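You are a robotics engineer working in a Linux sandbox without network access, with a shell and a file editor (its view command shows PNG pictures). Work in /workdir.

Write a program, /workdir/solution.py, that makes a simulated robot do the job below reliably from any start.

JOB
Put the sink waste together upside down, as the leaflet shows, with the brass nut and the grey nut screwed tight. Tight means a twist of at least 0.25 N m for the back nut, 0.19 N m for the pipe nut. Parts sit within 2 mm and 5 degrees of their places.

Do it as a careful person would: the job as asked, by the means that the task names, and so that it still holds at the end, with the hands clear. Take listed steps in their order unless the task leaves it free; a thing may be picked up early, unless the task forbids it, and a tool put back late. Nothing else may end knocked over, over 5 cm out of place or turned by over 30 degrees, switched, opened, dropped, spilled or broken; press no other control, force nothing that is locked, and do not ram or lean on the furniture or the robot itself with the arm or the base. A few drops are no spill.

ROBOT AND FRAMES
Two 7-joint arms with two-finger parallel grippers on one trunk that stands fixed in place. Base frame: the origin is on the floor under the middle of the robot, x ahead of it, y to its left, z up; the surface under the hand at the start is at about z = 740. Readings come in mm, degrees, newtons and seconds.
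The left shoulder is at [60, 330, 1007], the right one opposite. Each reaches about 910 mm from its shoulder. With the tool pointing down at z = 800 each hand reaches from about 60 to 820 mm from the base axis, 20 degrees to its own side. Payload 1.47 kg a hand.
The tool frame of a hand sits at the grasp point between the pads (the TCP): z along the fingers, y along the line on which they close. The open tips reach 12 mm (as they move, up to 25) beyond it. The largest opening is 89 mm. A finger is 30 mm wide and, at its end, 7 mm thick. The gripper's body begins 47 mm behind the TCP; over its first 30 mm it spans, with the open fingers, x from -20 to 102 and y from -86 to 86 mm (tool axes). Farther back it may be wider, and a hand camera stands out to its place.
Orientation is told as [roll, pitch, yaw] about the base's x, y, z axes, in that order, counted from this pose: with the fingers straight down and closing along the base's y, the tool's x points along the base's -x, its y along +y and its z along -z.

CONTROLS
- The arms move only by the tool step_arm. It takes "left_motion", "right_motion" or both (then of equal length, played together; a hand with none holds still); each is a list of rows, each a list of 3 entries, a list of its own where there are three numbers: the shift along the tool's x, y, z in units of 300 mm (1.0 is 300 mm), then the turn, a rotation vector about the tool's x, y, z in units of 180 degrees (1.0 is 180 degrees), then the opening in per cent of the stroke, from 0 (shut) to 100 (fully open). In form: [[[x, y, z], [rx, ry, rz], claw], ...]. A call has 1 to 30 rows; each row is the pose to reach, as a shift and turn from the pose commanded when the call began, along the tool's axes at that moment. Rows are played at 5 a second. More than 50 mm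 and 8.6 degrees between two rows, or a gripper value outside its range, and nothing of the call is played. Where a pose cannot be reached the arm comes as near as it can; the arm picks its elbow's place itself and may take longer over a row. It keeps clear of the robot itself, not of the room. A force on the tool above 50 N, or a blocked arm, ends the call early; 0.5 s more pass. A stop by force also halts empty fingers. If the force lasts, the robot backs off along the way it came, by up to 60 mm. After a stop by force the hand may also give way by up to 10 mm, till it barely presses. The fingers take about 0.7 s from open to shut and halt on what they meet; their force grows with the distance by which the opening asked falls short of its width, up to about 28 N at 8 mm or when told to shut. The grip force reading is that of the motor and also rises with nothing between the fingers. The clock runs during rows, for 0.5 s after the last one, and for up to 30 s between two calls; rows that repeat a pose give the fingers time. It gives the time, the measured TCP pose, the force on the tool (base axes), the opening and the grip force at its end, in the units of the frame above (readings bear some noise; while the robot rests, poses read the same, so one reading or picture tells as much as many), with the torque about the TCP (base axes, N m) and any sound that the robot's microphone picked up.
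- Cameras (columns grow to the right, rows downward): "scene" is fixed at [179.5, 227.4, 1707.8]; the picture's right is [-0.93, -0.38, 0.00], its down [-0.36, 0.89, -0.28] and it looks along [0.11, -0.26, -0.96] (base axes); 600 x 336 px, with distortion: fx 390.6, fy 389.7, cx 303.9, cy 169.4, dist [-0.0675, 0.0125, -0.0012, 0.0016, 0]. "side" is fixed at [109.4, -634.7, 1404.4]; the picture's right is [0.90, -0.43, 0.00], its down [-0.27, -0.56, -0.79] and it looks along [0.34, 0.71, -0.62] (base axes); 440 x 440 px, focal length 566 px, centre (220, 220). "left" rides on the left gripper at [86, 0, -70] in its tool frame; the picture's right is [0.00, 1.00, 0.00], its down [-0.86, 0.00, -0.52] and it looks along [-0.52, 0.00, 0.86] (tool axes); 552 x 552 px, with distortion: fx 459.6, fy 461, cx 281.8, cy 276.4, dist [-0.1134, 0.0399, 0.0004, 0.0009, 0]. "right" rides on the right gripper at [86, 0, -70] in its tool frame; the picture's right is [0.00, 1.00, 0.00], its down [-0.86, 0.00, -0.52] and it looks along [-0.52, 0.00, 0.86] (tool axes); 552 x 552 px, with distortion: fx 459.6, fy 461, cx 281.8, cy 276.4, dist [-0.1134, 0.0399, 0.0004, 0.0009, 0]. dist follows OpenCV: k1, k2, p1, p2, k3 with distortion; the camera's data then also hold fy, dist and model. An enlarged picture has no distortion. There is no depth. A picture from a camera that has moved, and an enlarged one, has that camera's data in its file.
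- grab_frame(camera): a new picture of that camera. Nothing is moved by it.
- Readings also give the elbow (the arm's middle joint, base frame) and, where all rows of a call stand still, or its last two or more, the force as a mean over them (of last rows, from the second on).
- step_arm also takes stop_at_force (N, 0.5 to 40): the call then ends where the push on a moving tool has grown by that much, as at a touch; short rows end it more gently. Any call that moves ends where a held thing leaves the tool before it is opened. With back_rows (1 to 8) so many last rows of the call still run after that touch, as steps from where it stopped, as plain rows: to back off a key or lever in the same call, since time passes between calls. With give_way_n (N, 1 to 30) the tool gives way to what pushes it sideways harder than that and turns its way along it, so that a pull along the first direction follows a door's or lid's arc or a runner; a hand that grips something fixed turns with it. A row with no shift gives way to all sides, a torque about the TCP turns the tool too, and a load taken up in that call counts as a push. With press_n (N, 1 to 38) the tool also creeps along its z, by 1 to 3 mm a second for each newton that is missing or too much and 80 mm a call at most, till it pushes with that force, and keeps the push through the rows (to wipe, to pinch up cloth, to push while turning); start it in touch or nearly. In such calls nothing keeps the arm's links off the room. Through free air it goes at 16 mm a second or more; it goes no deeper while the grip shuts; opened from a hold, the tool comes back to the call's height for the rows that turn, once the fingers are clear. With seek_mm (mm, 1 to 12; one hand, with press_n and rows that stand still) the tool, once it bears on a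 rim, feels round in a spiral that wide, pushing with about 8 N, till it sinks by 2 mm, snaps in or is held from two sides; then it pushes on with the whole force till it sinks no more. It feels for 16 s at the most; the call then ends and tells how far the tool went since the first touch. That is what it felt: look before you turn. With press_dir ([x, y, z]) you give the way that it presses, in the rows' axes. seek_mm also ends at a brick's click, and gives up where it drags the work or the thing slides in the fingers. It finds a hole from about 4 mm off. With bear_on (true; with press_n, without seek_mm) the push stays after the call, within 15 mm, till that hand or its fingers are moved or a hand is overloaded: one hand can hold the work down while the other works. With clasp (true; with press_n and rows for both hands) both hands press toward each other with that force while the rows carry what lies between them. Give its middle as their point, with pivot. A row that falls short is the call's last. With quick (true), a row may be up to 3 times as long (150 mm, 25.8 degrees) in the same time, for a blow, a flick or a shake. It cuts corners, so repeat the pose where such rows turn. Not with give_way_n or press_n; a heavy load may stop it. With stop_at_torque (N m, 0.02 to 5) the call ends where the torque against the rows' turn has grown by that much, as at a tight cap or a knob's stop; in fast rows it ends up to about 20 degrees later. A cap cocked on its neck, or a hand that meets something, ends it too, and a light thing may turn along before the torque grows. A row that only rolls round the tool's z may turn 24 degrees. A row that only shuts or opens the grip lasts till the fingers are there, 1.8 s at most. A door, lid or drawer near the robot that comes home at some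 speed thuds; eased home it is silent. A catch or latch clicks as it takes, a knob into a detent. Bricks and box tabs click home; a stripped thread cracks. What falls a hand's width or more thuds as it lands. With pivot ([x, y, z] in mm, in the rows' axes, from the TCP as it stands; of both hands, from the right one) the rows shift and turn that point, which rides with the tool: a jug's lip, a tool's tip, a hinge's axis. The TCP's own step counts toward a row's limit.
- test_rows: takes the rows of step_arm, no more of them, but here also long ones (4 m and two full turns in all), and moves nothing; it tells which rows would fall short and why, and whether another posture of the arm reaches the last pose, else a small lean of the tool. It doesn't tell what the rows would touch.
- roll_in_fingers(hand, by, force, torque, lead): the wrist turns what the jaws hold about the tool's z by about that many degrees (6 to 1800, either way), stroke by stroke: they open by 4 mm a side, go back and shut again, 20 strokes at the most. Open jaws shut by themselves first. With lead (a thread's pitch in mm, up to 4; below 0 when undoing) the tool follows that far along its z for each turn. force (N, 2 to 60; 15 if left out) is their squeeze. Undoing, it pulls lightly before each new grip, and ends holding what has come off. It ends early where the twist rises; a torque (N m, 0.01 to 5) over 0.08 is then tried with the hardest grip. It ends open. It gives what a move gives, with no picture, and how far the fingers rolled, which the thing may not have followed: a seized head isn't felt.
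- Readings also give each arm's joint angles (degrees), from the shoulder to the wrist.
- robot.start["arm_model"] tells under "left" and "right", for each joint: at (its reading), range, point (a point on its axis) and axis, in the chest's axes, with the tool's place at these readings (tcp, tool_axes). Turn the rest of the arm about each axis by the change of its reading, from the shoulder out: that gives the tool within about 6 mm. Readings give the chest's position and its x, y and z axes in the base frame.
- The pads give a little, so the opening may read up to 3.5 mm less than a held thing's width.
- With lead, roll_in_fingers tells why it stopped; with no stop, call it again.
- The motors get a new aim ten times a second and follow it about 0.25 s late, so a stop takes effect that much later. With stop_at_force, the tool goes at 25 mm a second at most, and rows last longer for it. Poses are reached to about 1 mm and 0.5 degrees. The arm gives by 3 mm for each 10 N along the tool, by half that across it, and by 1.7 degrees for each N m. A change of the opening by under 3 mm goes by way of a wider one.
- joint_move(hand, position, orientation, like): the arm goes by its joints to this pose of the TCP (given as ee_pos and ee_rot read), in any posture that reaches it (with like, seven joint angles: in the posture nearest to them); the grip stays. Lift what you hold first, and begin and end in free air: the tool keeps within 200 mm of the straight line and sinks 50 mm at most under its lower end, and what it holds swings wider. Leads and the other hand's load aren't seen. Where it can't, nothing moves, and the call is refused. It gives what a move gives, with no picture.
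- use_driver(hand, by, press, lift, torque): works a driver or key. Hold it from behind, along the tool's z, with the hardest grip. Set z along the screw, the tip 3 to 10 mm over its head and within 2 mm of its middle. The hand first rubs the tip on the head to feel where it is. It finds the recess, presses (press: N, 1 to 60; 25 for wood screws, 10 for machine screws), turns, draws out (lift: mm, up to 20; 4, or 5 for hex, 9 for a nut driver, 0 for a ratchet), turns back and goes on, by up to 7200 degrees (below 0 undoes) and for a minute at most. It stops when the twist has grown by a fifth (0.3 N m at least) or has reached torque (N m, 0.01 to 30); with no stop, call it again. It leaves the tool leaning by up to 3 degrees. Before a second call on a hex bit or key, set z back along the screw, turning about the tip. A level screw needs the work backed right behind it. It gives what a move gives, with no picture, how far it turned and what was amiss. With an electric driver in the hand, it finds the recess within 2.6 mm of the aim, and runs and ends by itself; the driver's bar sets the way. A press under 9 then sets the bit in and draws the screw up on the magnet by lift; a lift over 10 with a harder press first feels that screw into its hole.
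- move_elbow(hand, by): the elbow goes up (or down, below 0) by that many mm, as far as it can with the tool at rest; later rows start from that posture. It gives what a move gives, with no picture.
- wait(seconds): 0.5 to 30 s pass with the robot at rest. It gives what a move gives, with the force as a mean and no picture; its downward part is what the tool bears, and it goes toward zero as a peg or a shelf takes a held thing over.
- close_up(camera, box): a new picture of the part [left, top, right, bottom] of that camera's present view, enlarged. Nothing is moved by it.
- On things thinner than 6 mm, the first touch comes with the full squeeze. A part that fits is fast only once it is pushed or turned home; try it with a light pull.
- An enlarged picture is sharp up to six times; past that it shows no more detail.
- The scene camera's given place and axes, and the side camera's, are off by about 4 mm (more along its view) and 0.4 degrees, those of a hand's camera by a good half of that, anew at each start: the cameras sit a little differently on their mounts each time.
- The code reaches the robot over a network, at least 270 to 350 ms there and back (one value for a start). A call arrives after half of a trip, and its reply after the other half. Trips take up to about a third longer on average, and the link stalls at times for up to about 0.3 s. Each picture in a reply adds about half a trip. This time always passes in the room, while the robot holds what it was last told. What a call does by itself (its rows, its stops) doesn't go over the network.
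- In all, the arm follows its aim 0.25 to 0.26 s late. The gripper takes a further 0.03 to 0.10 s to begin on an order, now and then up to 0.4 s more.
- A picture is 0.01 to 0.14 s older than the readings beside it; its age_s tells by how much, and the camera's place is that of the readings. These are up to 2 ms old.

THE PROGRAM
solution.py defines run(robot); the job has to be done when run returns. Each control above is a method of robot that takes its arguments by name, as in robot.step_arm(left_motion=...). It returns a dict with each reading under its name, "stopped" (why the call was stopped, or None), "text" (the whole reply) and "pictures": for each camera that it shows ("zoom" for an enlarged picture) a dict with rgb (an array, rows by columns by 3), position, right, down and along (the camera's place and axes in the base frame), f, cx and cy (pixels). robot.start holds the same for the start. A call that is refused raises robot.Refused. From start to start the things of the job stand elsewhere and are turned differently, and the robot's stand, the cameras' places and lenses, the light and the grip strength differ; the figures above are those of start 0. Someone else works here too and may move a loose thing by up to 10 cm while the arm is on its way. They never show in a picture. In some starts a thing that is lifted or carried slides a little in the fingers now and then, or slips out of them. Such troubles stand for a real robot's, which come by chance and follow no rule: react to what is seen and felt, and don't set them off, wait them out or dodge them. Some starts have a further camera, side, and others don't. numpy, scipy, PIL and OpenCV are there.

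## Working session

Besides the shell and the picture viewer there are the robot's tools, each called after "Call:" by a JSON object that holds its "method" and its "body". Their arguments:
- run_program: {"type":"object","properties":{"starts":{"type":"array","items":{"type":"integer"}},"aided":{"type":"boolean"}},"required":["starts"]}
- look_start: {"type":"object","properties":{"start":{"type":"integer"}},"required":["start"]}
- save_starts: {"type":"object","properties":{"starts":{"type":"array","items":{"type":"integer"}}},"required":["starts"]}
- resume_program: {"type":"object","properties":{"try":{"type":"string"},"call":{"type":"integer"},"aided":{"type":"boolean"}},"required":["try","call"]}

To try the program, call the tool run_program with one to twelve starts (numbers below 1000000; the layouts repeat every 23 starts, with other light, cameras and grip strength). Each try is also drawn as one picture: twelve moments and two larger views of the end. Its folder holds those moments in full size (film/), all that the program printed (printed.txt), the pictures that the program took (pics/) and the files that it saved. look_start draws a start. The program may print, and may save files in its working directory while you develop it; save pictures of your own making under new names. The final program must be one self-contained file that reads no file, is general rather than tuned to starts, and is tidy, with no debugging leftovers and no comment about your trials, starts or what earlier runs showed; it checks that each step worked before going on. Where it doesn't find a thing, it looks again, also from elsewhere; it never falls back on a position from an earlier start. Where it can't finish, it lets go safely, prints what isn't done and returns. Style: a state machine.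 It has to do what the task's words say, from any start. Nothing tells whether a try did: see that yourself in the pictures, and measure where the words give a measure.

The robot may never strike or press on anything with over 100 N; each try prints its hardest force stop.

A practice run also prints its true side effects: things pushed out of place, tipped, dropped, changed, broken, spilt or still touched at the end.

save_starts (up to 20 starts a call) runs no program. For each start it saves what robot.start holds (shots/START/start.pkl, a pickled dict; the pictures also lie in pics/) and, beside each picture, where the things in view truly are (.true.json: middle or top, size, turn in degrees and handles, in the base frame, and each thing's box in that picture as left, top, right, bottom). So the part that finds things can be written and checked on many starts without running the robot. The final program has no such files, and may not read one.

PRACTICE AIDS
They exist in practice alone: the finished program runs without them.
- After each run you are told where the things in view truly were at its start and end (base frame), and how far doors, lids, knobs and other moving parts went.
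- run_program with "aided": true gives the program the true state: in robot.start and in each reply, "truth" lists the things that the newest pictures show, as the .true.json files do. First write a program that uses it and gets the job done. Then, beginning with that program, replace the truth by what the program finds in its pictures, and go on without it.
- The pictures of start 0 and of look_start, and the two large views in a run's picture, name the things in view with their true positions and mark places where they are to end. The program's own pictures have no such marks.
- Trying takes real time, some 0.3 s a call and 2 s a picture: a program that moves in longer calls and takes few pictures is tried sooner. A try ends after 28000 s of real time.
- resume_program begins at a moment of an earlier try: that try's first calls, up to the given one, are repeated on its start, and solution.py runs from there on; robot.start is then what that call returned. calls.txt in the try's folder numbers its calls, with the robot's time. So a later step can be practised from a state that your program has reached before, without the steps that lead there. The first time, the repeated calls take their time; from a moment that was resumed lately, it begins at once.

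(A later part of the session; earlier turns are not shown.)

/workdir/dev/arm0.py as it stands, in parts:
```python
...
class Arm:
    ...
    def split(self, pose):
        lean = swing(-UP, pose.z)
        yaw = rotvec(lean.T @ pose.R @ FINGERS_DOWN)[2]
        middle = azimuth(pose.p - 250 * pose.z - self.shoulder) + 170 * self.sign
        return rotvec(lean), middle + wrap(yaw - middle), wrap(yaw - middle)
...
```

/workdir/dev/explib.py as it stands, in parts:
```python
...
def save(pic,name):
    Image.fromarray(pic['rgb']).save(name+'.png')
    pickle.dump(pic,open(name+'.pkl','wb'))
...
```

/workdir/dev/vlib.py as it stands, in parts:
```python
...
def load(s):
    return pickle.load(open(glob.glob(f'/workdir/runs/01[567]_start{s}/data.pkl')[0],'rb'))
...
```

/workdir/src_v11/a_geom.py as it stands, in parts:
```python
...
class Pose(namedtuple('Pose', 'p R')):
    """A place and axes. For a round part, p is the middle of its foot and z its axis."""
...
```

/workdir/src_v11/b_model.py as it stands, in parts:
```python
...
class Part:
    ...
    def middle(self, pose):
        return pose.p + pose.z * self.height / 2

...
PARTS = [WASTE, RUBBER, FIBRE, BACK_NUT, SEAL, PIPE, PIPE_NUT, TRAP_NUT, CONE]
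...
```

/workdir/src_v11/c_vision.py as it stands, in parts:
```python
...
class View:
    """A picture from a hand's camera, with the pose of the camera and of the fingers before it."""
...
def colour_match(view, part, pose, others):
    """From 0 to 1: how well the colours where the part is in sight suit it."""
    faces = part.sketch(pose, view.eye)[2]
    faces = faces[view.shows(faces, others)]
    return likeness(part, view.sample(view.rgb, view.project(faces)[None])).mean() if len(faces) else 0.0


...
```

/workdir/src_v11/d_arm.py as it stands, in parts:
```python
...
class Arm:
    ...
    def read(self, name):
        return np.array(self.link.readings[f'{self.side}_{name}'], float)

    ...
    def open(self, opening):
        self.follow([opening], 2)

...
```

```bash
cd /workdir && grep -n "SEE v\(5[6-9]\|6[0-9]\|7[0-9]\) \|STATE" runs/048_start146/printed.txt | awk -F: '$1>375 && $1<520' | cut -c1-120 | awk '/SEE/{k=$3$4$5; if(k==p){next} p=k} {print}' | head -50; python - <<'EOF'
import pickle,cv2,numpy as np
from PIL import Image
S=Image.new('RGB',(1400,350))
for i,n in enumerate((58,61,64,67)):
    d=pickle.load(open(f'/workdir/runs/048_start146/v{n:03d}.pkl','rb')); S.paste(Image.fromarray(cv2.imdecode(d['rgb'],1)).resize((350,350)),(350*i,0))
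S.save('/workdir/view/m146.png')
EOF
```

```text
379:STATE check_nut pipe nut t681.7 cpu63
380:    SEE v59 pipe nut 0.65 [525.7 -61.8 796.3] tilt 0.0 err [-0.3 -0.8  0.3] tilt 0
381:STATE approach trap nut t681.7 cpu64
385:    SEE v60 trap nut 0.72 [ 614.6 -163.3  758.8] tilt 0.2 err [-0.4 -0.3  0.8] tilt 0
386:STATE grasp trap nut t693.3 cpu65
391:STATE align trap nut t701.0 cpu65
393:    SEE v61 trap nut 0.61 [523.5 -46.4 920. ] tilt 0.2 err [ 0.5 -0.4  1. ] tilt 0
394:    SEE v61 tail pipe 0.34 [526.5 -61.5 844.2] tilt 0.0 err [ 0.5 -0.5  1.2] tilt 0
409:STATE recover trap nut t706.5 cpu66
410:STATE find_stack trap nut t706.5 cpu66
413:    SEE v63 back nut 0.63 [525.8 -61.5 767.3] tilt 0.0 err [-0.2 -0.5  0.3] tilt 0
414:STATE align trap nut t712.1 cpu66
416:    SEE v64 trap nut 0.66 [525.5 -45.8 919.7] tilt 0.3 err [ 0.5 -0.8  0.7] tilt 0
417:    SEE v64 tail pipe 0.38 [526.5 -61.5 844.4] tilt 0.0 err [ 0.5 -0.5  1.4] tilt 0
432:STATE recover trap nut t717.1 cpu68
433:STATE find_stack trap nut t717.1 cpu68
435:    SEE v66 back nut 0.66 [525.8 -61.6 767.5] tilt 0.0 err [-0.2 -0.6  0.5] tilt 0
436:STATE align trap nut t721.8 cpu68
438:    SEE v67 trap nut 0.63 [523.1 -46.2 920.7] tilt 0.3 err [ 0.1 -0.2  0.7] tilt 0
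439:    SEE v67 tail pipe 0.35 [526.4 -61.2 844.1] tilt 0.0 err [ 0.4 -0.2  1.1] tilt 0
454:STATE recover trap nut t726.2 cpu69
455:STATE set_down trap nut t726.2 cpu69
461:STATE check_top trap nut t741.1 cpu71
462:STATE find_part trap nut t741.1 cpu71
464:    SEE v69 trap nut 0.74 [499.5  69.3 760.5] tilt 0.0 err [-0.5 -0.7  2.5] tilt 0
465:    SEE v70 trap nut 0.62 [499.7  69.1 757. ] tilt 178.8 err [-0.3 -0.9 -1. ] tilt 0
466:STATE approach trap nut t745.6 cpu78
471:    SEE v71 trap nut 0.71 [499.9  70.3 758.9] tilt 0.1 err [-0.1  0.3  0.9] tilt 0
472:STATE grasp trap nut t767.1 cpu79
477:STATE align trap nut t774.8 cpu79
479:    SEE v72 trap nut 0.62 [ 514.6 -106.1  918.3] tilt 0.2 err [0.6 0.9 1.3] tilt 0
480:    SEE v72 tail pipe 0.70 [526.4 -61.3 843.8] tilt 0.0 err [ 0.4 -0.3  0.8] tilt 0
483:STATE insert trap nut t780.4 cpu80
487:STATE recover trap nut t785.6 cpu80
488:STATE find_stack trap nut t785.6 cpu80
490:    SEE v74 back nut 0.00 None None 
504:    SEE v75 back nut 0.00 None None 
518:    SEE v76 back nut 0.00 None None 
```

View /workdir/view/m146.png

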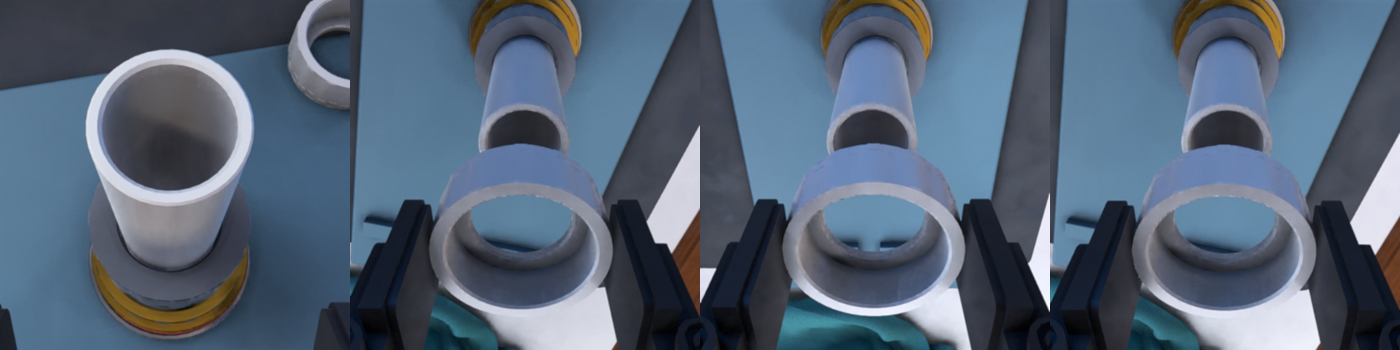

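```bash
cd /workdir && grep -c "stack is not where" runs/03[3-9]*/printed.txt runs/04*/printed.txt | grep -v ":0" | tr '\n' ' '; cat > dev/p12.py <<'EOF'
import glob,pickle,re,sys,collections
exec(''.join(open(f).read() for f in sorted(glob.glob('/workdir/src/*.py'))))
def load(f):
    d=pickle.load(open(f,'rb')); v=View.__new__(View); v.rgb=cv2.imdecode(d['rgb'],1); v.tones=np.sqrt(v.rgb.astype(np.float32)+4)*16
    v.camera,v.hand=Pose(*d['camera']),Pose(*d['hand']); v.fingers,v.focal,v.centre,v.distortion,v.plans=d['fingers'],d['focal'],d['centre'],d['distortion'],{}
    return v
BY={p.name:p for p in PARTS}; R=collections.defaultdict(list)
for f in sorted(sum((glob.glob(f'runs/{a}*/printed.txt') for a in sys.argv[1:]),[])):
    state=None; B={}
    for l in open(f):
        if l.startswith('STATE'): state=l.split()[1]
        m=re.match(r'\s+SEE v(\d+) (.*?) (\d\.\d\d) \[(.*?)\]',l)
        if m and state in ('align','reach_nut','check','check_nut'):
            k=(int(m[1]),m[2],state)
            if float(m[3])>B.get(k,(0,))[0]: B[k]=(float(m[3]),np.array(m[4].split(),float))
    for (n,name,state),(s,mid) in B.items():
        try: v=load(f[:-11]+f'v{n:03d}.pkl'); fh=open(f[:-11]+f'v{n:03d}.fit','rb')
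        except FileNotFoundError: continue
        while True:
            try: nm,pose,others,_=pickle.load(fh)
            except EOFError: break
            if nm==name and pose and np.abs(BY[nm].middle(Pose(*pose))-mid).max()<0.06:
                c=colour_match(v,BY[nm],Pose(*pose),[(BY[a],Pose(*b)) for a,b in others]); R[name,state,bool(others)].append((round(float(c),2),s,f[5:17],n)); break
for k in sorted(R):
    v=sorted(R[k]); c=np.array([x[0] for x in v]); s=np.array([x[1] for x in v])
    print(k,len(v),'colour',np.percentile(c,[0,2,10,50]).round(2),'score',np.percentile(s,[0,2,10,50]).round(2))
EOF
OMP_NUM_THREADS=1 python dev/p12.py 03 04
```

```text
runs/033_start99/printed.txt:3 runs/036_start150/printed.txt:10 runs/046_start202/printed.txt:1 runs/046_start203/printed.txt:1 runs/048_start146/printed.txt:3 ('back nut', 'align', False) 117 colour [0.55 0.61 0.66 0.73] score [0.59 0.61 0.67 0.74]
('back nut', 'check', True) 123 colour [0.14 0.17 0.57 0.7 ] score [0.12 0.14 0.63 0.71]
('back nut', 'check_nut', True) 141 colour [0.5  0.65 0.71 0.8 ] score [0.57 0.61 0.65 0.74]
('collar seal', 'align', False) 167 colour [0.3  0.38 0.56 0.84] score [0.49 0.62 0.71 0.78]
('collar seal', 'align', True) 174 colour [0.38 0.63 0.78 0.87] score [0.43 0.51 0.58 0.68]
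('collar seal', 'check', True) 116 colour [0.6  0.63 0.78 0.89] score [0.66 0.69 0.74 0.79]
('cone seal', 'align', False) 223 colour [0.54 0.6  0.65 0.74] score [0.73 0.76 0.81 0.87]
('cone seal', 'check', True) 117 colour [0.48 0.49 0.55 0.66] score [0.67 0.71 0.8  0.88]
('fibre washer', 'align', False) 123 colour [0.62 0.7  0.73 0.84] score [0.68 0.72 0.75 0.81]
('fibre washer', 'check', True) 124 colour [0.08 0.64 0.69 0.82] score [0.11 0.68 0.73 0.78]
('pipe nut', 'align', False) 123 colour [0.46 0.49 0.56 0.73] score [0.69 0.73 0.75 0.81]
('pipe nut', 'check', True) 151 colour [0.34 0.38 0.42 0.83] score [0.17 0.21 0.24 0.71]
('pipe nut', 'check_nut', True) 109 colour [0.57 0.6  0.64 0.86] score [0.62 0.65 0.68 0.76]
('rubber washer', 'align', False) 129 colour [0.31 0.43 0.5  0.67] score [0.53 0.64 0.73 0.79]
('rubber washer', 'check', True) 177 colour [0.19 0.24 0.31 0.67] score [0.11 0.16 0.21 0.73]
('sink waste', 'align', True) 536 colour [0.47 0.56 0.62 0.75] score [0.51 0.61 0.65 0.72]
('sink waste', 'reach_nut', True) 140 colour [0.59 0.61 0.65 0.74] score [0.6  0.61 0.65 0.71]
('tail pipe', 'align', False) 189 colour [0.43 0.5  0.6  0.82] score [0.29 0.57 0.7  0.78]
('tail pipe', 'align', True) 490 colour [0.29 0.33 0.44 0.71] score [0.34 0.46 0.6  0.73]
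('tail pipe', 'check', True) 116 colour [0.25 0.55 0.64 0.88] score [0.11 0.51 0.7  0.76]
('tail pipe', 'reach_nut', True) 111 colour [0.33 0.52 0.58 0.71] score [0.57 0.6  0.7  0.78]
('trap nut', 'align', False) 144 colour [0.45 0.49 0.54 0.68] score [0.61 0.64 0.67 0.72]
('trap nut', 'check', True) 122 colour [0.47 0.5  0.55 0.76] score [0.24 0.25 0.28 0.79]
```

```bash
cd /workdir && ls && wc -l src/*.py && cat dev/build.sh && grep -n "PIPE\b" src/b_model.py | head -20
```

```text
__pycache__
dev
pics
runs
shots
solution.py
src
src_v1
src_v10
src_v11
src_v2
src_v3
src_v4
src_v5
src_v6
src_v7
src_v8
src_v9
start0
view
  121 src/a_geom.py
  207 src/b_model.py
  334 src/c_vision.py
  207 src/d_arm.py
  395 src/e_room.py
  636 src/f_job.py
 1900 total
cd /workdir
if [ "$1" = clean ]; then cat src/*.py > solution.py
elif [ -n "$1" ]; then (cat src/*.py; sed -e "/^#EXP/r $1" dev/dbg.py) > solution.py
else cat src/*.py dev/dbg.py > solution.py; fi
python -m py_compile solution.py && wc -l solution.py
148:PIPE = Part('tail pipe', [
160:PARTS = [WASTE, RUBBER, FIBRE, BACK_NUT, SEAL, PIPE, PIPE_NUT, TRAP_NUT, CONE]
```

```bash
cd /workdir && cat src/a_geom.py src/b_model.py
```

```text
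"""Puts the sink waste together upside down, in the order of the leaflet.

Lengths are in mm, angles in degrees, forces in N and torques in N m.
"""
import copy
import math
from collections import namedtuple
from functools import lru_cache, partial
from itertools import product

import cv2
import numpy as np
from scipy.ndimage import maximum_filter1d
from scipy.spatial.transform import Rotation

# ---------------------------------------------------------------- geometry

UP = np.array([0.0, 0.0, 1.0])
FINGERS_DOWN = np.diag([-1.0, 1.0, -1.0])


def unit(v):
    return v / np.maximum(np.linalg.norm(v, axis=-1, keepdims=True), 1e-9)


def turn(vector):
    """Matrix of a rotation vector in degrees."""
    return cv2.Rodrigues(np.radians(vector, dtype=float))[0]


def cross(a, b):
    return np.array([a[1] * b[2] - a[2] * b[1], a[2] * b[0] - a[0] * b[2], a[0] * b[1] - a[1] * b[0]])


def rotvec(matrix):
    return Rotation.from_matrix(matrix).as_rotvec(degrees=True)


def angle_between(a, b):
    return math.degrees(math.atan2(math.hypot(*cross(a, b)), a @ b))


def swing(a, b):
    """The shortest rotation that takes direction a to direction b."""
    normal = cross(a, b) + 1e-9 * cross(a, [0.6, 0.8, 0])
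    return turn(normal * angle_between(a, b) / max(math.hypot(*normal), 1e-15))


def heading(degrees):
    return np.array([np.cos(np.radians(degrees)), np.sin(np.radians(degrees)), 0 * degrees]).T


def ring(radius, count=24):
    return heading(np.arange(count) * 360 / count) * radius


def azimuth(v):
    return np.degrees(np.arctan2(v[1], v[0]))


def wrap(degrees):
    return (degrees + 180) % 360 - 180


def flat(v):
    return np.array([v[0], v[1], 0.0])


def spread(items, count):
    """So many of the items, from all along the array."""
    return items[np.arange(count) * len(items) // count]


def tool_axes(yaw, pitch=0.0):
    """Fingers down, turned by yaw; a pitch above 0 brings the camera on top."""
    return turn(UP * yaw) @ turn([0, pitch, 0]) @ FINGERS_DOWN


class Pose(namedtuple('Pose', 'p R')):
    """A place and axes. For a round part, p is the middle of its foot and z its axis."""

    @staticmethod
    def along(foot, axis=UP):
        return Pose(np.array(foot, float), swing(UP, axis))

    @property
    def z(self):
        return self.R[:, 2]

    def __matmul__(self, other):
        return Pose(self.p + self.R @ other.p, self.R @ other.R)

    def inverse(self):
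        return Pose(-self.R.T @ self.p, self.R.T)

    def to_world(self, points):
        return points @ self.R.T + self.p

    def to_local(self, points):
        return (points - self.p) @ self.R

    def shifted(self, by):
        return Pose(self.p + by, self.R)

    def at_height(self, z):
        return Pose(np.r_[self.p[:2], z], self.R)

    def turned(self, vector, about):
        R = turn(vector)
        return Pose(about + R @ (self.p - about), R @ self.R)

    def towards(self, other, shift, angle):
        """The straight way to the other pose, in steps no longer than these."""
        way, spin = other.p - self.p, rotvec(other.R @ self.R.T)
        count = int(max(np.linalg.norm(way) / shift, np.linalg.norm(spin) / angle)) + 1
        return [Pose(self.p + way * k, turn(spin * k) @ self.R) for k in np.arange(1, count + 1) / count]


IDENTITY = Pose(np.zeros(3), np.eye(3))


# ---------------------------------------------------------------- the parts

class Part:
    """A round part, given by its section: (radius, height) corners, anticlockwise.

    colour is the middle and the spread of (log red/green, log blue/green, log brightness).
    width is what the pads take, and grips are heights of the fingertips above the foot, the best first.
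    seat is the height of its foot above that of the waste in the finished stack, and drop how far
    above its place it is let go, at least and at most. faint are the corners that show as no edge.
    """

    def __init__(self, name, section, colour, width, grips, seat, drop=(0, 2), faint=()):
        self.name, self.width, self.grips, self.seat, self.drop = name, width, grips, seat, drop
        self.opening = width + 16
        self.gaps = width, self.opening
        self.section = np.array(section, float)
        self.colour = np.array(colour, float)
        self.radius, self.height = self.section.max(0)
        self.shoulders = np.array([c for c in self.section if (self.section >= c).all(1).sum() == 1])
        self.rims = np.delete(self.section, list(faint), 0)
        self.faces = [(a, b) for a, b in zip(self.section, np.roll(self.section, -1, 0))
                      if np.linalg.norm(b - a) > 1.75]
        mask = np.zeros((int(self.height * 10) + 21, int(self.radius * 10) + 21), np.uint8)
        cv2.fillPoly(mask, [np.round(self.section * 10 + [0, 10]).astype(np.int32)], 1)
        self.solid = cv2.erode(mask, np.ones((5, 5), np.uint8)) > 0
        self.skin, self.normals = self.surface()
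        self.sketches = {}

    def middle(self, pose):
        return pose.p + pose.z * self.height / 2

    def top(self, pose):
        return pose.p + pose.z * self.height

    def centred(self, middle, axis):
        return Pose.along(middle - axis * self.height / 2, axis)

    def lowest(self, pose):
        """The height of the part's lowest point."""
        r, z = self.section.T
        return pose.p[2] + (z * pose.z[2] - r * np.hypot(*pose.z[:2])).min()

    def highest(self, pose):
        r, z = self.section.T
        return pose.p[2] + (z * pose.z[2] + r * np.hypot(*pose.z[:2])).max()

    def points(self, pose):
        return pose.to_world(self.skin)

    def distance(self, pose, points):
        """How near the points come to the part, taken as solid."""
        x, y, z = pose.to_local(points).T
        r, top = self.shoulders.T[:, :, None]
        return np.maximum(np.maximum(np.hypot(x, y) - r, z - top), -z).min()

    def grip(self, height, yaw, pitch):
        """The tool's pose, in the part's frame, when it holds the part."""
        axes, depth = tool_axes(yaw, pitch), 10 * abs(np.sin(np.radians(pitch)))
        touch = UP * (height + depth * np.cos(np.radians(pitch)))
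        return Pose(touch - axes[:, 2] * (tip_reach(self.width) - depth), axes)

    def hides(self, points, eye):
        """Which points the part hides from the eye (all in the part's own frame)."""
        bound = np.hypot(self.radius, self.height / 2)
        ray, to_middle = unit(eye - points), UP * self.height / 2 - points
        ahead = (to_middle * ray).sum(1)
        near = ((to_middle ** 2).sum(1) - ahead ** 2 < bound ** 2) & (ahead > -bound)
        start = points[near] + ray[near] * np.maximum(ahead[near] - bound, 0)[:, None]
        reach = np.r_[np.arange(0.4, 4, 0.4), np.arange(4, 2 * bound, 1.2)].astype(np.float32)
        x, y, z = np.float32(start.T[:, :, None]) + np.float32(ray[near].T[:, :, None]) * reach
        i = np.clip(z * 10 + 10.5, 0, self.solid.shape[0] - 1).astype(int)
        j = np.minimum(np.sqrt(x * x + y * y) * 10 + 0.5, self.solid.shape[1] - 1).astype(int)
        near[near] = self.solid[i, j].any(1)
        return near

    def edges(self, eye):
        """Points and tangents of the rims and outlines that an eye in the xz plane sees."""
        points, tangents = [], []
        for r, z in self.rims:
            t = np.linspace(0, 2 * np.pi, int(np.pi * r), endpoint=False) + z
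            points.append(np.c_[r * np.cos(t), r * np.sin(t), z + 0 * t])
            tangents.append(np.c_[-np.sin(t), np.cos(t), 0 * t])
        for a, b in self.faces:
            dr, dz = unit(b - a)
            cosine = (dz * a[0] + dr * (eye[2] - a[1])) / (dz * eye[0] + 1e-6)
            if dz > 0.8 and abs(cosine) < 0.9:
                r, z = np.linspace(a, b, int(b[1] - a[1]) + 3)[1:-1].T
                for t in np.arccos(cosine) * np.array([-1, 1]):
                    points.append(np.c_[r * np.cos(t), r * np.sin(t), z])
                    tangents.append(np.tile([dr * np.cos(t), dr * np.sin(t), dz], (len(r), 1)))
        points, tangents = np.vstack(points), np.vstack(tangents)
        seen = ~self.hides(points, eye)
        return points[seen], tangents[seen]

    def surface(self):
        """Points spread over the part's faces, with their normals."""
        points, normals = [], []
        for a, b in self.faces:
            dr, dz = unit(b - a)
            count = int(np.linalg.norm(b - a) / 4) + 1
            for r, z in a + (b - a) * (np.arange(count)[:, None] + 0.5) / count:
                t = np.linspace(0, 2 * np.pi, int(np.pi * r / 2), endpoint=False) + z
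                points.append(np.c_[r * np.cos(t), r * np.sin(t), z + 0 * t])
                normals.append(np.c_[dz * np.cos(t), dz * np.sin(t), 0 * t - dr])
        return np.vstack(points), np.vstack(normals)

    def sketch(self, pose, eye):
        """Edge points, their tangents and points on the faces, as the eye sees the part."""
        towards = eye - self.middle(pose)
        slant = 2 * round(angle_between(pose.z, towards) / 2)
        distance = 1.2 ** round(math.log(math.hypot(*towards), 1.2))
        if (slant, distance) not in self.sketches:
            eye = turn([0, slant, 0]) @ UP * distance + UP * self.height / 2
            faces = self.skin[(unit(eye - self.skin) * self.normals).sum(1) > 0.3]
            self.sketches[slant, distance] = *self.edges(eye), spread(faces[~self.hides(faces, eye)], 120)
        side = cross(pose.z, towards + 1e-3 * pose.R[:, 0])
        axes = np.array([cross(side, pose.z), side, pose.z * math.hypot(*side)]) / math.hypot(*side)
        points, tangents, faces = self.sketches[slant, distance]
        return pose.p + points @ axes, tangents @ axes, pose.p + faces @ axes


def washer(thickness):
    return [(26.4, 0), (33.5, 0), (34, .5), (34, thickness - .5), (33.5, thickness), (26.4, thickness),
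            (25.6, thickness - .8), (25.6, .8)]


CHROME = (-0.02, 0.09, 4.8), (0.15, 0.13, 0.8)
BLACK = (-0.04, 0.12, 4.05), (0.1, 0.1, 0.5)
RED = (0.69, -0.13, 5.1), (0.15, 0.15, 0.5)
BRASS = (0.22, -0.8, 4.7), (0.15, 0.3, 0.8)
BLUE = (-0.6, 0.6, 5.0), (0.2, 0.15, 0.7)
WHITE = (-0.04, 0.07, 5.15), (0.12, 0.12, 0.6)
GREY = (-0.08, 0.15, 4.75), (0.13, 0.12, 0.55)
GREEN = (-0.75, -0.29, 4.6), (0.25, 0.16, 0.7)

WASTE = Part('sink waste', [
    (20, 0), (36.5, 0), (37, .5), (37, 2.5), (36.5, 3), (24.5, 3), (24.5, 12), (25, 12), (25, 25.2), (24.2, 26),
    (20.3, 26), (20.3, 34), (21, 34), (21, 45.2), (20.15, 46), (17.15, 46), (16.25, 45.1), (16.25, 26), (20, 26)],
    CHROME, width=50, grips=(12,), seat=0, faint=(0, 1, 6, 7, 11, 12, 18))
RUBBER = Part('rubber washer', washer(5), BLACK, width=68, grips=(-2, 0, 1.3), seat=3, drop=(3, 10))
FIBRE = Part('fibre washer', washer(4), RED, width=68, grips=(-2, 0, 1.3), seat=8, drop=(3, 10))
BACK_NUT = Part('back nut', [
    (26.4, 0), (33.5, 0), (34, .5), (34, 2), (33.5, 2.5), (30.5, 2.5), (30.5, 14.5), (30.2, 15), (26.4, 15),
    (25.4, 14), (25.4, 1)], BRASS, width=62, grips=(5.5, 9.5), seat=12, faint=(5, 6))
SEAL = Part('collar seal', [
    (12.9, 0), (15.3, 0), (15.9, .6), (15.9, 7), (19.8, 7), (20.3, 7.5), (20.3, 14.5), (19.8, 15), (13.7, 15),
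    (12.9, 14.2)], BLUE, width=40.6, grips=(8.5, 10), seat=39, drop=(0, 4))
PIPE = Part('tail pipe', [
    (10.2, 0), (11.9, 0), (12.5, .6), (12.5, 7), (20, 7), (20.3, 7.4), (20.3, 9.6), (20, 10), (16, 10), (16, 94.5),
    (15.5, 95), (13.7, 95), (13, 94.2), (13, 10), (9.5, 10), (9.5, .7)],
    WHITE, width=32, grips=(62, 48, 75, 35), seat=47.5, faint=(13, 14))
PIPE_NUT = Part('pipe nut', [
    (22.3, 0), (26.2, 0), (26.5, .5), (26.5, 25.5), (26.2, 26), (17.2, 26), (16.4, 25.2), (16.4, 23), (21.5, 23),
    (21.5, .8)], GREY, width=53, grips=(12, 17), seat=35.2, drop=(3, 32), faint=(1, 3))
TRAP_NUT = Part('trap nut', [
    (17.2, 0), (26.2, 0), (26.5, .5), (26.5, 19.5), (26.2, 20), (22.4, 20), (21.55, 19.2), (21.55, 3), (17.2, 3),
    (16.4, 2.2), (16.4, .8)], WHITE, width=53, grips=(10, 13), seat=61.2, drop=(3, 25), faint=(1, 3))
CONE = Part('cone seal', [(17, 0), (20.3, 0), (20.9, .6), (20.9, 8), (19.05, 14), (16.25, 14), (16.25, .8)],
            GREEN, width=41.8, grips=(2.5, 4, 6.5), seat=64.6, drop=(3, 25), faint=(1, 3))
PARTS = [WASTE, RUBBER, FIBRE, BACK_NUT, SEAL, PIPE, PIPE_NUT, TRAP_NUT, CONE]
WASHERS = RUBBER, FIBRE

# start is the height at which a nut meets its thread, twist what counts as tight and most_twist what it
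# is given at most. The hand takes it at the height grip, with a pitch that keeps the palm off the pipe,
# and presses it down while it tightens, so that the loose waste does not turn along.
Thread = namedtuple('Thread', 'start lead twist most_twist grip pitch press')
THREADS = {BACK_NUT: Thread(21, 2.4, 0.25, 0.7, 5.5, 0, 37), PIPE_NUT: Thread(44, 2.3, 0.19, 0.38, 12, 43, 35)}

# ---------------------------------------------------------------- the hand

FULL_GAP = 89.0
CAMERA = Pose(np.array([86.0, 0, -70]), np.array([[0, -0.855, -0.518], [1, 0, 0], [0, -0.518, 0.855]]))


def tip_reach(gap):
    """How far the fingertips reach beyond the TCP."""
    return np.sqrt(55 ** 2 - (gap / 2 - 8) ** 2) - 30


def finger_boxes(gap):
    """Lower and upper corners, in the tool's frame, of boxes round the two fingers."""
    tip, boxes = tip_reach(gap), []
    for front, back, inner, outer in ((0, 5, 0, 9), (5, 40, 0, 14), (40, 52, 0, 26), (52, 85, 0, 42)):
        for y in (gap / 2 + np.array([inner, outer]), -gap / 2 - np.array([outer, inner])):
            boxes.append([(-15.5, y[0], tip - back), (15.5, y[1], tip - front)])
    return np.array(boxes)


def box_skin(low, high, spacing):
    """Points on the faces of a box."""
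    grid = np.stack(np.meshgrid(*(np.linspace(a, b, int((b - a) / spacing) + 2) for a, b in zip(low, high))), -1)
    return grid[((grid == low) | (grid == high)).any(-1)]


HAND_BODY = np.vstack([
    box_skin((-22, -50, -60), (22, 50, -48), 12), box_skin((-26, -50, -90), (26, 50, -60), 18),
    box_skin((-52, -16, -120), (-25, 16, -84), 18), box_skin((25, -10, -135), (80, 10, -92), 20),
    box_skin((79, -14, -98), (107, 14, -68), 15),
    *(ring(40 if z < 160 else 52, 12) - UP * z for z in range(100, 301, 25))])


@lru_cache(maxsize=None)
def hand_skin(*gaps):
    """Points on the wrist and the hand, with the fingers at each of the gaps, in the tool's frame."""
    return np.vstack([HAND_BODY] + [box_skin(low, high, 11) for gap in gaps for low, high in finger_boxes(gap)])
```

```bash
cd /workdir && cat src/c_vision.py; cat dev/p12.py
```

```text
# ---------------------------------------------------------------- pictures

class View:
    """A picture from a hand's camera, with the pose of the camera and of the fingers before it."""

    def __init__(self, picture, hand, gap, mount):
        self.rgb = picture['rgb']
        self.tones = np.sqrt(self.rgb.astype(np.float32) + 4) * 16
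        axes = Rotation.from_matrix(np.c_[picture['right'], picture['down'], picture['along']]).as_matrix()
        self.camera = hand @ mount @ hand.inverse() @ Pose(np.array(picture['position'], float), axes)
        self.hand, self.fingers = hand, finger_boxes(gap)
        self.focal = np.array([picture['f'], picture.get('fy', picture['f'])], float)
        self.centre = np.array([picture['cx'], picture['cy']], float)
        self.distortion = picture.get('dist', np.zeros(5))
        self.plans = {}

    def moved(self, hand, gap):
        """The same camera with the hand elsewhere, for telling what it would see."""
        view = copy.copy(self)
        view.camera, view.hand, view.fingers = hand @ self.hand.inverse() @ self.camera, hand, finger_boxes(gap)
        return view

    @property
    def eye(self):
        return self.camera.p

    def rays(self, pixels):
        flat_pixels = (np.array(pixels) - self.centre) / self.focal
        ideal = cv2.undistortPoints(flat_pixels[:, None], np.eye(3), np.array(self.distortion, float))[:, 0]
        return unit(np.c_[ideal, np.ones(len(ideal))] @ self.camera.R.T)

    def project(self, points):
        q = self.camera.to_local(points)
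        x, y = np.moveaxis(q[..., :2] / np.maximum(q[..., 2:], 1.0), -1, 0)
        k1, k2, p1, p2, k3 = self.distortion
        r2 = np.minimum(x * x + y * y, 1.5)
        gain = 1 + r2 * (k1 + r2 * (k2 + r2 * k3))
        return np.stack([x * gain + 2 * p1 * x * y + p2 * (r2 + 2 * x * x),
                         y * gain + p1 * (r2 + 2 * y * y) + 2 * p2 * x * y], -1) * self.focal + self.centre

    def scale(self, point):
        """Pixels per mm at a point."""
        return self.focal[0] / max(self.camera.to_local(point)[2], 20.0)

    def shows(self, points, others=()):
        """Which points are in the picture and hidden neither by the fingers nor by the other parts."""
        pixels = self.project(points)
        seen = ((pixels > 2) & (pixels < np.array(self.rgb.shape[1::-1]) - 3)).all(-1)
        eye = self.hand.to_local(self.eye)
        rays = self.hand.to_local(points) - eye + 1e-6
        pace = np.moveaxis(1 / rays, -1, 0).astype(np.float32)
        for low, high in self.fingers:
            a, b = ([side * k for side, k in zip((corner - eye).tolist(), pace)] for corner in (low - 0.8, high + 0.8))
            seen &= np.minimum(a, b).max(0) > np.minimum(np.maximum(a, b).min(0), 1.0)
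        for part, pose in others:
            seen[seen] = ~part.hides(pose.to_local(points[seen]), pose.to_local(self.eye))
        return seen

    def sample(self, image, pixels):
        pixels = pixels.astype(np.float32)
        return cv2.remap(image, pixels[..., 0], pixels[..., 1], cv2.INTER_LINEAR, borderMode=cv2.BORDER_REPLICATE)

    def plan(self, level):
        """The picture laid on the level plane at that height, in cells of 2 mm.

        Gives the cells' places, their colours, which of them are seen and the edges in 8 directions.
        """
        if level not in self.plans:
            drop = self.eye[2] - level
            middle = self.eye + self.camera.z * drop / max(-self.camera.z[2], 0.5)
            steps = np.arange(-2 * int(0.4 * drop + 25), 2 * int(0.4 * drop + 25))
            grid = np.dstack(np.meshgrid(middle[0] + steps, middle[1] + steps, [level])).astype(np.float32)
            pixels = self.project(grid)
            blur = max(0.4 * self.scale(middle), 0.3)
            tones = cv2.GaussianBlur(self.sample(cv2.GaussianBlur(self.tones, None, blur), pixels), None, 0.6)
            dx, dy = (cv2.Sobel(tones, cv2.CV_32F, k, 1 - k, scale=0.125) for k in (1, 0))
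            xx, yy, xy = (dx * dx).sum(2), (dy * dy).sum(2), (dx * dy).sum(2)
            weight = 1 / (xx + yy + 36)
            cells = grid[::2, ::2]
            seen = self.shows(cells)
            edges = []
            for twice in np.arange(8) * np.pi / 4:
                along = ((yy - xx) * np.cos(twice) - 2 * xy * np.sin(twice)) * weight
                edges.append(cv2.dilate(np.maximum(along, 0).astype(np.float32) ** 3, np.ones((3, 3)))[::2, ::2] * seen)
            edges = np.array(edges)
            self.plans[level] = cells, self.sample(self.rgb, pixels[::2, ::2]), seen, edges - np.roll(edges, 4, 0) / 2
        return self.plans[level]


def shades(rgb):
    r, g, b = np.moveaxis(np.log(rgb.astype(np.float32) + 6), -1, 0)
    return np.stack([r - g, b - g, np.maximum(np.maximum(r, g), b)], -1)


def likeness(part, rgb):
    """From 0 to 1: how well these colours suit the part."""
    return 1 / (1 + ((((shades(rgb) - part.colour[0]) / part.colour[1]) ** 2).sum(-1) / 2) ** 2)


def measure(view, part, pose, span, others):
    """Looks across each edge of the part for edges in the picture, up to span mm away.

    Gives their offsets in mm, their strengths, the change of offset with a shift of each point,
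    the points, and their places and directions in the picture.
    """
    points, tangents, _ = part.sketch(pose, view.eye)
    seen = view.shows(points, others)
    points, tangents = points[seen], tangents[seen]
    if len(points) < 20:
        return None
    scale, pixels = view.scale(part.middle(pose)), view.project(points)
    along = unit(view.project(points + 0.1 * tangents) - pixels)
    normal = along[:, ::-1] * [-1, 1]
    step = 0.5 if span * scale < 12 else 1.0
    reach = np.ceil(span * scale / step) + 4
    offsets = np.arange(-reach, reach + 1) * step
    lines = pixels[:, None] + offsets[:, None] * normal[:, None]
    profile = sum(view.sample(view.tones, lines + k * scale * along[:, None]) for k in (-0.6, -0.2, 0.2, 0.6)) / 4
    profile = cv2.GaussianBlur(profile, (5, 1), 0.5 / step, sigmaY=0.01)
    slope = np.linalg.norm(profile[:, 2:] - profile[:, :-2], axis=2) / (2 * step)
    before, here, after = slope[:, :-2], slope[:, 1:-1], slope[:, 2:]
    peak = (here > before) & (here >= after)
    where = (offsets[2:-2] + peak * step / 2 * (before - after) / np.minimum(before - 2 * here + after, -1e-6)) / scale
    strength = peak * here ** 2 / (here ** 2 + 25)
    best = np.argsort(-strength, axis=1)[:, :6]
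    change = np.stack([((view.project(points + 0.1 * e) - pixels) * normal).sum(1) for e in np.eye(3)], 1)
    return (np.take_along_axis(where, best, 1), np.take_along_axis(strength, best, 1), change / (0.1 * scale),
            points, pixels / scale, along)


def all_round(support, places, along):
    """The mean support that edges have in a picture; less if one half of them lacks it.

    Edges that fall on the same place or run the same way count for less.
    """
    sector = (np.round(np.arctan2(along[:, 1], along[:, 0]) * 6 / np.pi) % 6).astype(int)
    _, cell, crowd = np.unique(np.round(places / 2) @ [1, 1000], return_inverse=True, return_counts=True)
    weight = 1 / np.sqrt(np.bincount(sector)[sector]) / crowd[cell]
    halves = (places - np.average(places, 0, weight)) @ ring(1, 12)[:, :2].T > 0
    return min(np.average(support, 0, weight), 2 * (support * weight @ halves / (weight @ halves + 1e-9)).min())


# What a fit may change: the place on the level, the height as well, or the tilt as well.
SLIDING, RISING, TILTING = 2, 3, 5


def fit(view, part, pose, spans, others, freedom):
    """Moves the part until its edges lie on those of the picture. Gives the pose and a score from 0 to 1."""
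    for span in spans:
        found = measure(view, part, pose, span, others)
        if not found:
            return pose, 0.0
        where, strength, change, points, places, along = found
        middle = part.middle(pose)
        tilts = np.cross(points - middle, change) @ pose.R[:, :2] / 25
        jacobian = np.c_[change, tilts] * (np.arange(5) < freedom)
        damping = np.eye(5) * len(points) * 1e-4 * span ** 3
        move = np.zeros(5)
        for sigma in np.geomspace(span / 2, max(0.15, span / 8), 12):
            error = where - (jacobian @ move)[:, None]
            weight = strength * np.exp(-0.5 * (error / sigma) ** 2)
            normal = (jacobian.T * weight.sum(1)) @ jacobian + damping
            move += np.linalg.solve(normal, jacobian.T @ (weight * error).sum(1) - damping @ move)
        pose = part.centred(middle + move[:3], turn(np.degrees(pose.R[:, :2] @ move[3:] / 25)) @ pose.z)
    sigma = max(0.25, 0.6 / view.scale(middle))
    return pose, all_round((strength * np.exp(-0.5 * (error / sigma) ** 2)).max(1), places, along)


def colour_match(view, part, pose, others):
    """From 0 to 1: how well the colours where the part is in sight suit it."""
    faces = part.sketch(pose, view.eye)[2]
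    faces = faces[view.shows(faces, others)]
    return likeness(part, view.sample(view.rgb, view.project(faces)[None])).mean() if len(faces) else 0.0


def in_sight(view, part, pose, others=()):
    """The share of the part's near side that a picture shows."""
    return view.shows(part.sketch(pose, view.eye)[2], others).mean()


def leaning(*tilts):
    """Axes all round, for pairs of a tilt and a count."""
    return [turn(vector) @ UP for tilt, count in tilts for vector in ring(tilt, count)]


STANDING = leaning((0, 1))
PROPPED = leaning((0, 1), (13, 6), (26, 12))
STEEP = leaning((56, 24), (42, 18), (70, 24))
LYING = leaning((93, 48))
OVERTURNED = [-axis for axis in PROPPED]


def search(view, part, axes, ground, count, region=lambda point: True, possible=lambda pose: True):
    """The poses in a picture that look most like the part resting with one of these axes."""
    rise = -part.lowest(part.centred(np.zeros(3), axes[0]))
    level = 5 * round((ground + rise) / 5)
    cells, rgb, seen, edges = view.plan(level)
    size, rim, colour = int(np.clip(750 / rise, 16, 40)), 45, likeness(part, rgb) * seen
    layers = np.concatenate([edges / 90, colour[None] / 60]).astype(np.float32)
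    layers = np.pad(layers, ((0, 0), (rim, rim + size), (rim, rim + size)))
    windows = np.lib.stride_tricks.sliding_window_view(layers, (size, size), (1, 2))
    busy = cv2.blur(np.maximum(edges, 0).max(0), (35, 35)) * cv2.blur(colour, (35, 35))
    hits, chosen = [], []
    for i, j in product(range(0, len(cells), size), repeat=2):
        middle = cells[i, j] + [size, size, 0]
        if busy[i:i + size, j:j + size].max() < 0.004 or not region(middle):
            continue
        for axis in axes:
            points, tangents, faces = part.sketch(part.centred(middle, axis), view.eye)
            rays = np.vstack([spread(points, 90), spread(faces, 40), spread(points + tangents, 90)]) - view.eye
            marks = (view.eye + rays * (level - view.eye[2]) / rays[:, 2:] - middle)[:, :2]
            run = marks[130:] - marks[:90]
            layer = np.r_[np.round(np.arctan2(run[:, 1], run[:, 0]) * 8 / np.pi).astype(int) % 8, [8] * 40]
            dj, di = np.clip(np.round(marks[:130] / 2), -rim, rim).astype(int).T + rim
            score = windows[layer, i + di, j + dj].sum(0)
            down, right = np.unravel_index(score.argmax(), score.shape)
            hits.append((score.max(), cells[i, j] + [2 * right, 2 * down, 0], axis))
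    for score, middle, axis in sorted(hits, key=lambda hit: -hit[0]):
        if len(chosen) == count or score < 0.3:
            break
        pose = part.centred(middle, axis)
        if all(np.linalg.norm(middle - part.middle(other)) > 12 for other in chosen) and possible(pose):
            chosen.append(pose)
    return chosen


def solve_mount(sightings):
    """The small shift and turn of a hand's camera that brings its sightings of one point together.

    Each sighting is a pose of the hand and the point as seen from there. Gives the correction,
    in the tool's frame, the point, and the largest miss across the line of sight that is left.
    """
    rows, values = [np.c_[np.diag([0.02] * 3 + [10.0] * 3), np.zeros((6, 3))]], [np.zeros(6)]
    for hand, point in sightings:
        sight = hand.to_local(point) - CAMERA.p
        weight = swing(UP, hand.R @ sight).T * [[1], [1], [0.08]]
        rows.append(weight @ np.c_[hand.R, hand.R @ np.cross(np.eye(3), sight).T, -np.eye(3)])
        values.append(-weight @ point)
    rows, values = np.vstack(rows), np.concatenate(values)
    x = np.linalg.lstsq(rows, values, rcond=None)[0]
    R = turn(np.degrees(x[3:6]))
    return Pose(CAMERA.p + x[:3] - R @ CAMERA.p, R), x[6:], np.abs(rows @ x - values)[6:].max()


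LIKELY, SEEN, CLEAR, SHARP = 0.25, 0.4, 0.6, 0.72

Sighting = namedtuple('Sighting', 'pose score')
Block = namedtuple('Block', 'top half')


def judge(view, part, pose, spans, others, freedom):
    """Fits the part if the picture takes in enough of it; the score is for edges and colour together."""
    if in_sight(view, part, pose) < 0.5:
        return Sighting(pose, 0.0)
    pose, score = fit(view, part, pose, spans, others, freedom)
    return Sighting(pose, score * min(1.0, colour_match(view, part, pose, others) / 0.5))


def best(sightings):
    return max(sightings, key=lambda sighting: sighting.score, default=Sighting(None, 0.0))


def best_of(view, part, poses, others=(), freedom=TILTING):
    """The best fit that can be had from these rough poses."""
    freedom = min(freedom, RISING) if part is WASTE else freedom
    tries = sorted((judge(view, part, pose, (4, 2.5), others, freedom) for pose in poses), key=lambda one: -one.score)
    return best(judge(view, part, one.pose, (2, 1.5, 1), others, freedom) for one in tries[:3] if one.score > 0.1)


def refine(view, part, pose, others=(), rounds=3):
    """Fits from near a pose. While the fit is poor it tries other tilts, then other distances too."""
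    level = abs(pose.z[2]) < 0.6
    rest = unit(flat(pose.z)) if level else UP * np.sign(pose.z[2])
    axes = [rest] + [swing(UP, rest) @ axis for axis in leaning((5 if part is PIPE else 18, 6 * (part is not WASTE)))]
    sight = unit(part.middle(pose) - view.eye)
    ends = [rest, -rest] if level else [rest]
    found = best_of(view, part, [pose] + [part.centred(part.middle(pose), end) for end in ends], others)
    if rounds > 1 and found.score < SHARP:
        start, pivot = found.pose or pose, part.height * (0.5 if level else pose.z[2] > 0)
        poses = [Pose.along(start.p + (start.z - axis) * pivot, axis) for axis in axes]
        found = best([found, best_of(view, part, poses, others)])
    if rounds > 2 and found.score < CLEAR:
        poses = [part.centred(part.middle(pose) + sight * far, axis) for axis in axes for far in (-7, 0, 7)]
        found = best([found, best_of(view, part, poses, others)])
    return found


def triangulate(a, b):
    """Points of the room that two pictures both show."""
    sift = cv2.SIFT_create()
    (marks_a, codes_a), (marks_b, codes_b) = (sift.detectAndCompute(view.rgb.max(2), None) for view in (a, b))
    if min(len(marks_a), len(marks_b)) < 10:
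        return np.zeros((0, 3))
    pairs = [m for m, n in cv2.BFMatcher().knnMatch(codes_a, codes_b, k=2) if m.distance < 0.75 * n.distance]
    if not pairs:
        return np.zeros((0, 3))
    u, v = a.rays([marks_a[m.queryIdx].pt for m in pairs]), b.rays([marks_b[m.trainIdx].pt for m in pairs])
    normal, base = np.cross(u, v), b.eye - a.eye
    depth = (np.cross(base, v) * normal).sum(1) / np.maximum((normal ** 2).sum(1), 1e-9)
    return (a.eye + u * depth[:, None])[(np.abs(unit(normal) @ base) < 3) & (depth > 100) & (depth < 700)]


def plane_through(points, eye):
    """The plane on which most of the points lie, with its z toward the eye, or None."""
    if len(points) < 25:
        return None
    triples = points[np.random.default_rng(0).integers(len(points), size=(400, 3))]
    on = max((np.abs((points - p) @ (unit(cross(q - p, r - p)) + 1e-9)) < 2 for p, q, r in triples
              if np.linalg.norm(cross(q - p, r - p)) > 100), key=np.sum, default=[])
    if np.sum(on) < 25:
        return None
    middle = points[on].mean(0)
    normal = np.linalg.svd(points[on] - middle)[2][2]
    return Pose.along(middle, normal * np.sign(normal @ (eye - middle)))


def board_round(foot, views):
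    """The middle, the axes and the half sizes of the plain rectangle on which the waste stands."""
    plans = [view.plan(round(foot[2]))[:3] for view in views]
    places = np.vstack([cells[seen] for cells, _, seen in plans])[:, :2] - foot[:2]
    hues = np.vstack([shades(rgb[seen])[:, :2] for _, rgb, seen in plans])
    hue = np.median(hues[np.abs(np.hypot(*places.T) - 55) < 10], axis=0)
    alike, seen = np.zeros((2, 500, 500))
    cell = tuple(np.clip(np.round(places / 2).astype(int) + 250, 0, 499).T)
    np.add.at(alike, cell, np.linalg.norm(hues - hue, axis=1) < 0.17)
    np.add.at(seen, cell, 1)
    mask = cv2.morphologyEx((alike > 0.5 * seen).astype(np.uint8), cv2.MORPH_OPEN, np.ones((12, 12)))
    _, labels, sizes, _ = cv2.connectedComponentsWithStats(mask)
    if len(sizes) < 2:
        return None
    inside = (np.argwhere(labels == 1 + sizes[1:, 4].argmax()) - 250.5) * 2
    middle, sides, angle = cv2.minAreaRect(inside.astype(np.float32))
    axes = turn(UP * (angle + 90 * (sides[0] > sides[1])))
    return Block(Pose(foot + np.r_[middle, 0], axes), np.sort(sides) / 2 + 1)
import glob,pickle,re,sys,collections
exec(''.join(open(f).read() for f in sorted(glob.glob('/workdir/src/*.py'))))
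def load(f):
    d=pickle.load(open(f,'rb')); v=View.__new__(View); v.rgb=cv2.imdecode(d['rgb'],1); v.tones=np.sqrt(v.rgb.astype(np.float32)+4)*16
    v.camera,v.hand=Pose(*d['camera']),Pose(*d['hand']); v.fingers,v.focal,v.centre,v.distortion,v.plans=d['fingers'],d['focal'],d['centre'],d['distortion'],{}
    return v
BY={p.name:p for p in PARTS}; R=collections.defaultdict(list)
for f in sorted(sum((glob.glob(f'runs/{a}*/printed.txt') for a in sys.argv[1:]),[])):
    state=None; B={}
    for l in open(f):
        if l.startswith('STATE'): state=l.split()[1]
        m=re.match(r'\s+SEE v(\d+) (.*?) (\d\.\d\d) \[(.*?)\]',l)
        if m and state in ('align','reach_nut','check','check_nut'):
            k=(int(m[1]),m[2],state)
            if float(m[3])>B.get(k,(0,))[0]: B[k]=(float(m[3]),np.array(m[4].split(),float))
    for (n,name,state),(s,mid) in B.items():
        try: v=load(f[:-11]+f'v{n:03d}.pkl'); fh=open(f[:-11]+f'v{n:03d}.fit','rb')
        except FileNotFoundError: continue
        while True:
            try: nm,pose,others,_=pickle.load(fh)
            except EOFError: break
            if nm==name and pose and np.abs(BY[nm].middle(Pose(*pose))-mid).max()<0.06:
                c=colour_match(v,BY[nm],Pose(*pose),[(BY[a],Pose(*b)) for a,b in others]); R[name,state,bool(others)].append((round(float(c),2),s,f[5:17],n)); break
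for k in sorted(R):
    v=sorted(R[k]); c=np.array([x[0] for x in v]); s=np.array([x[1] for x in v])
    print(k,len(v),'colour',np.percentile(c,[0,2,10,50]).round(2),'score',np.percentile(s,[0,2,10,50]).round(2))
```

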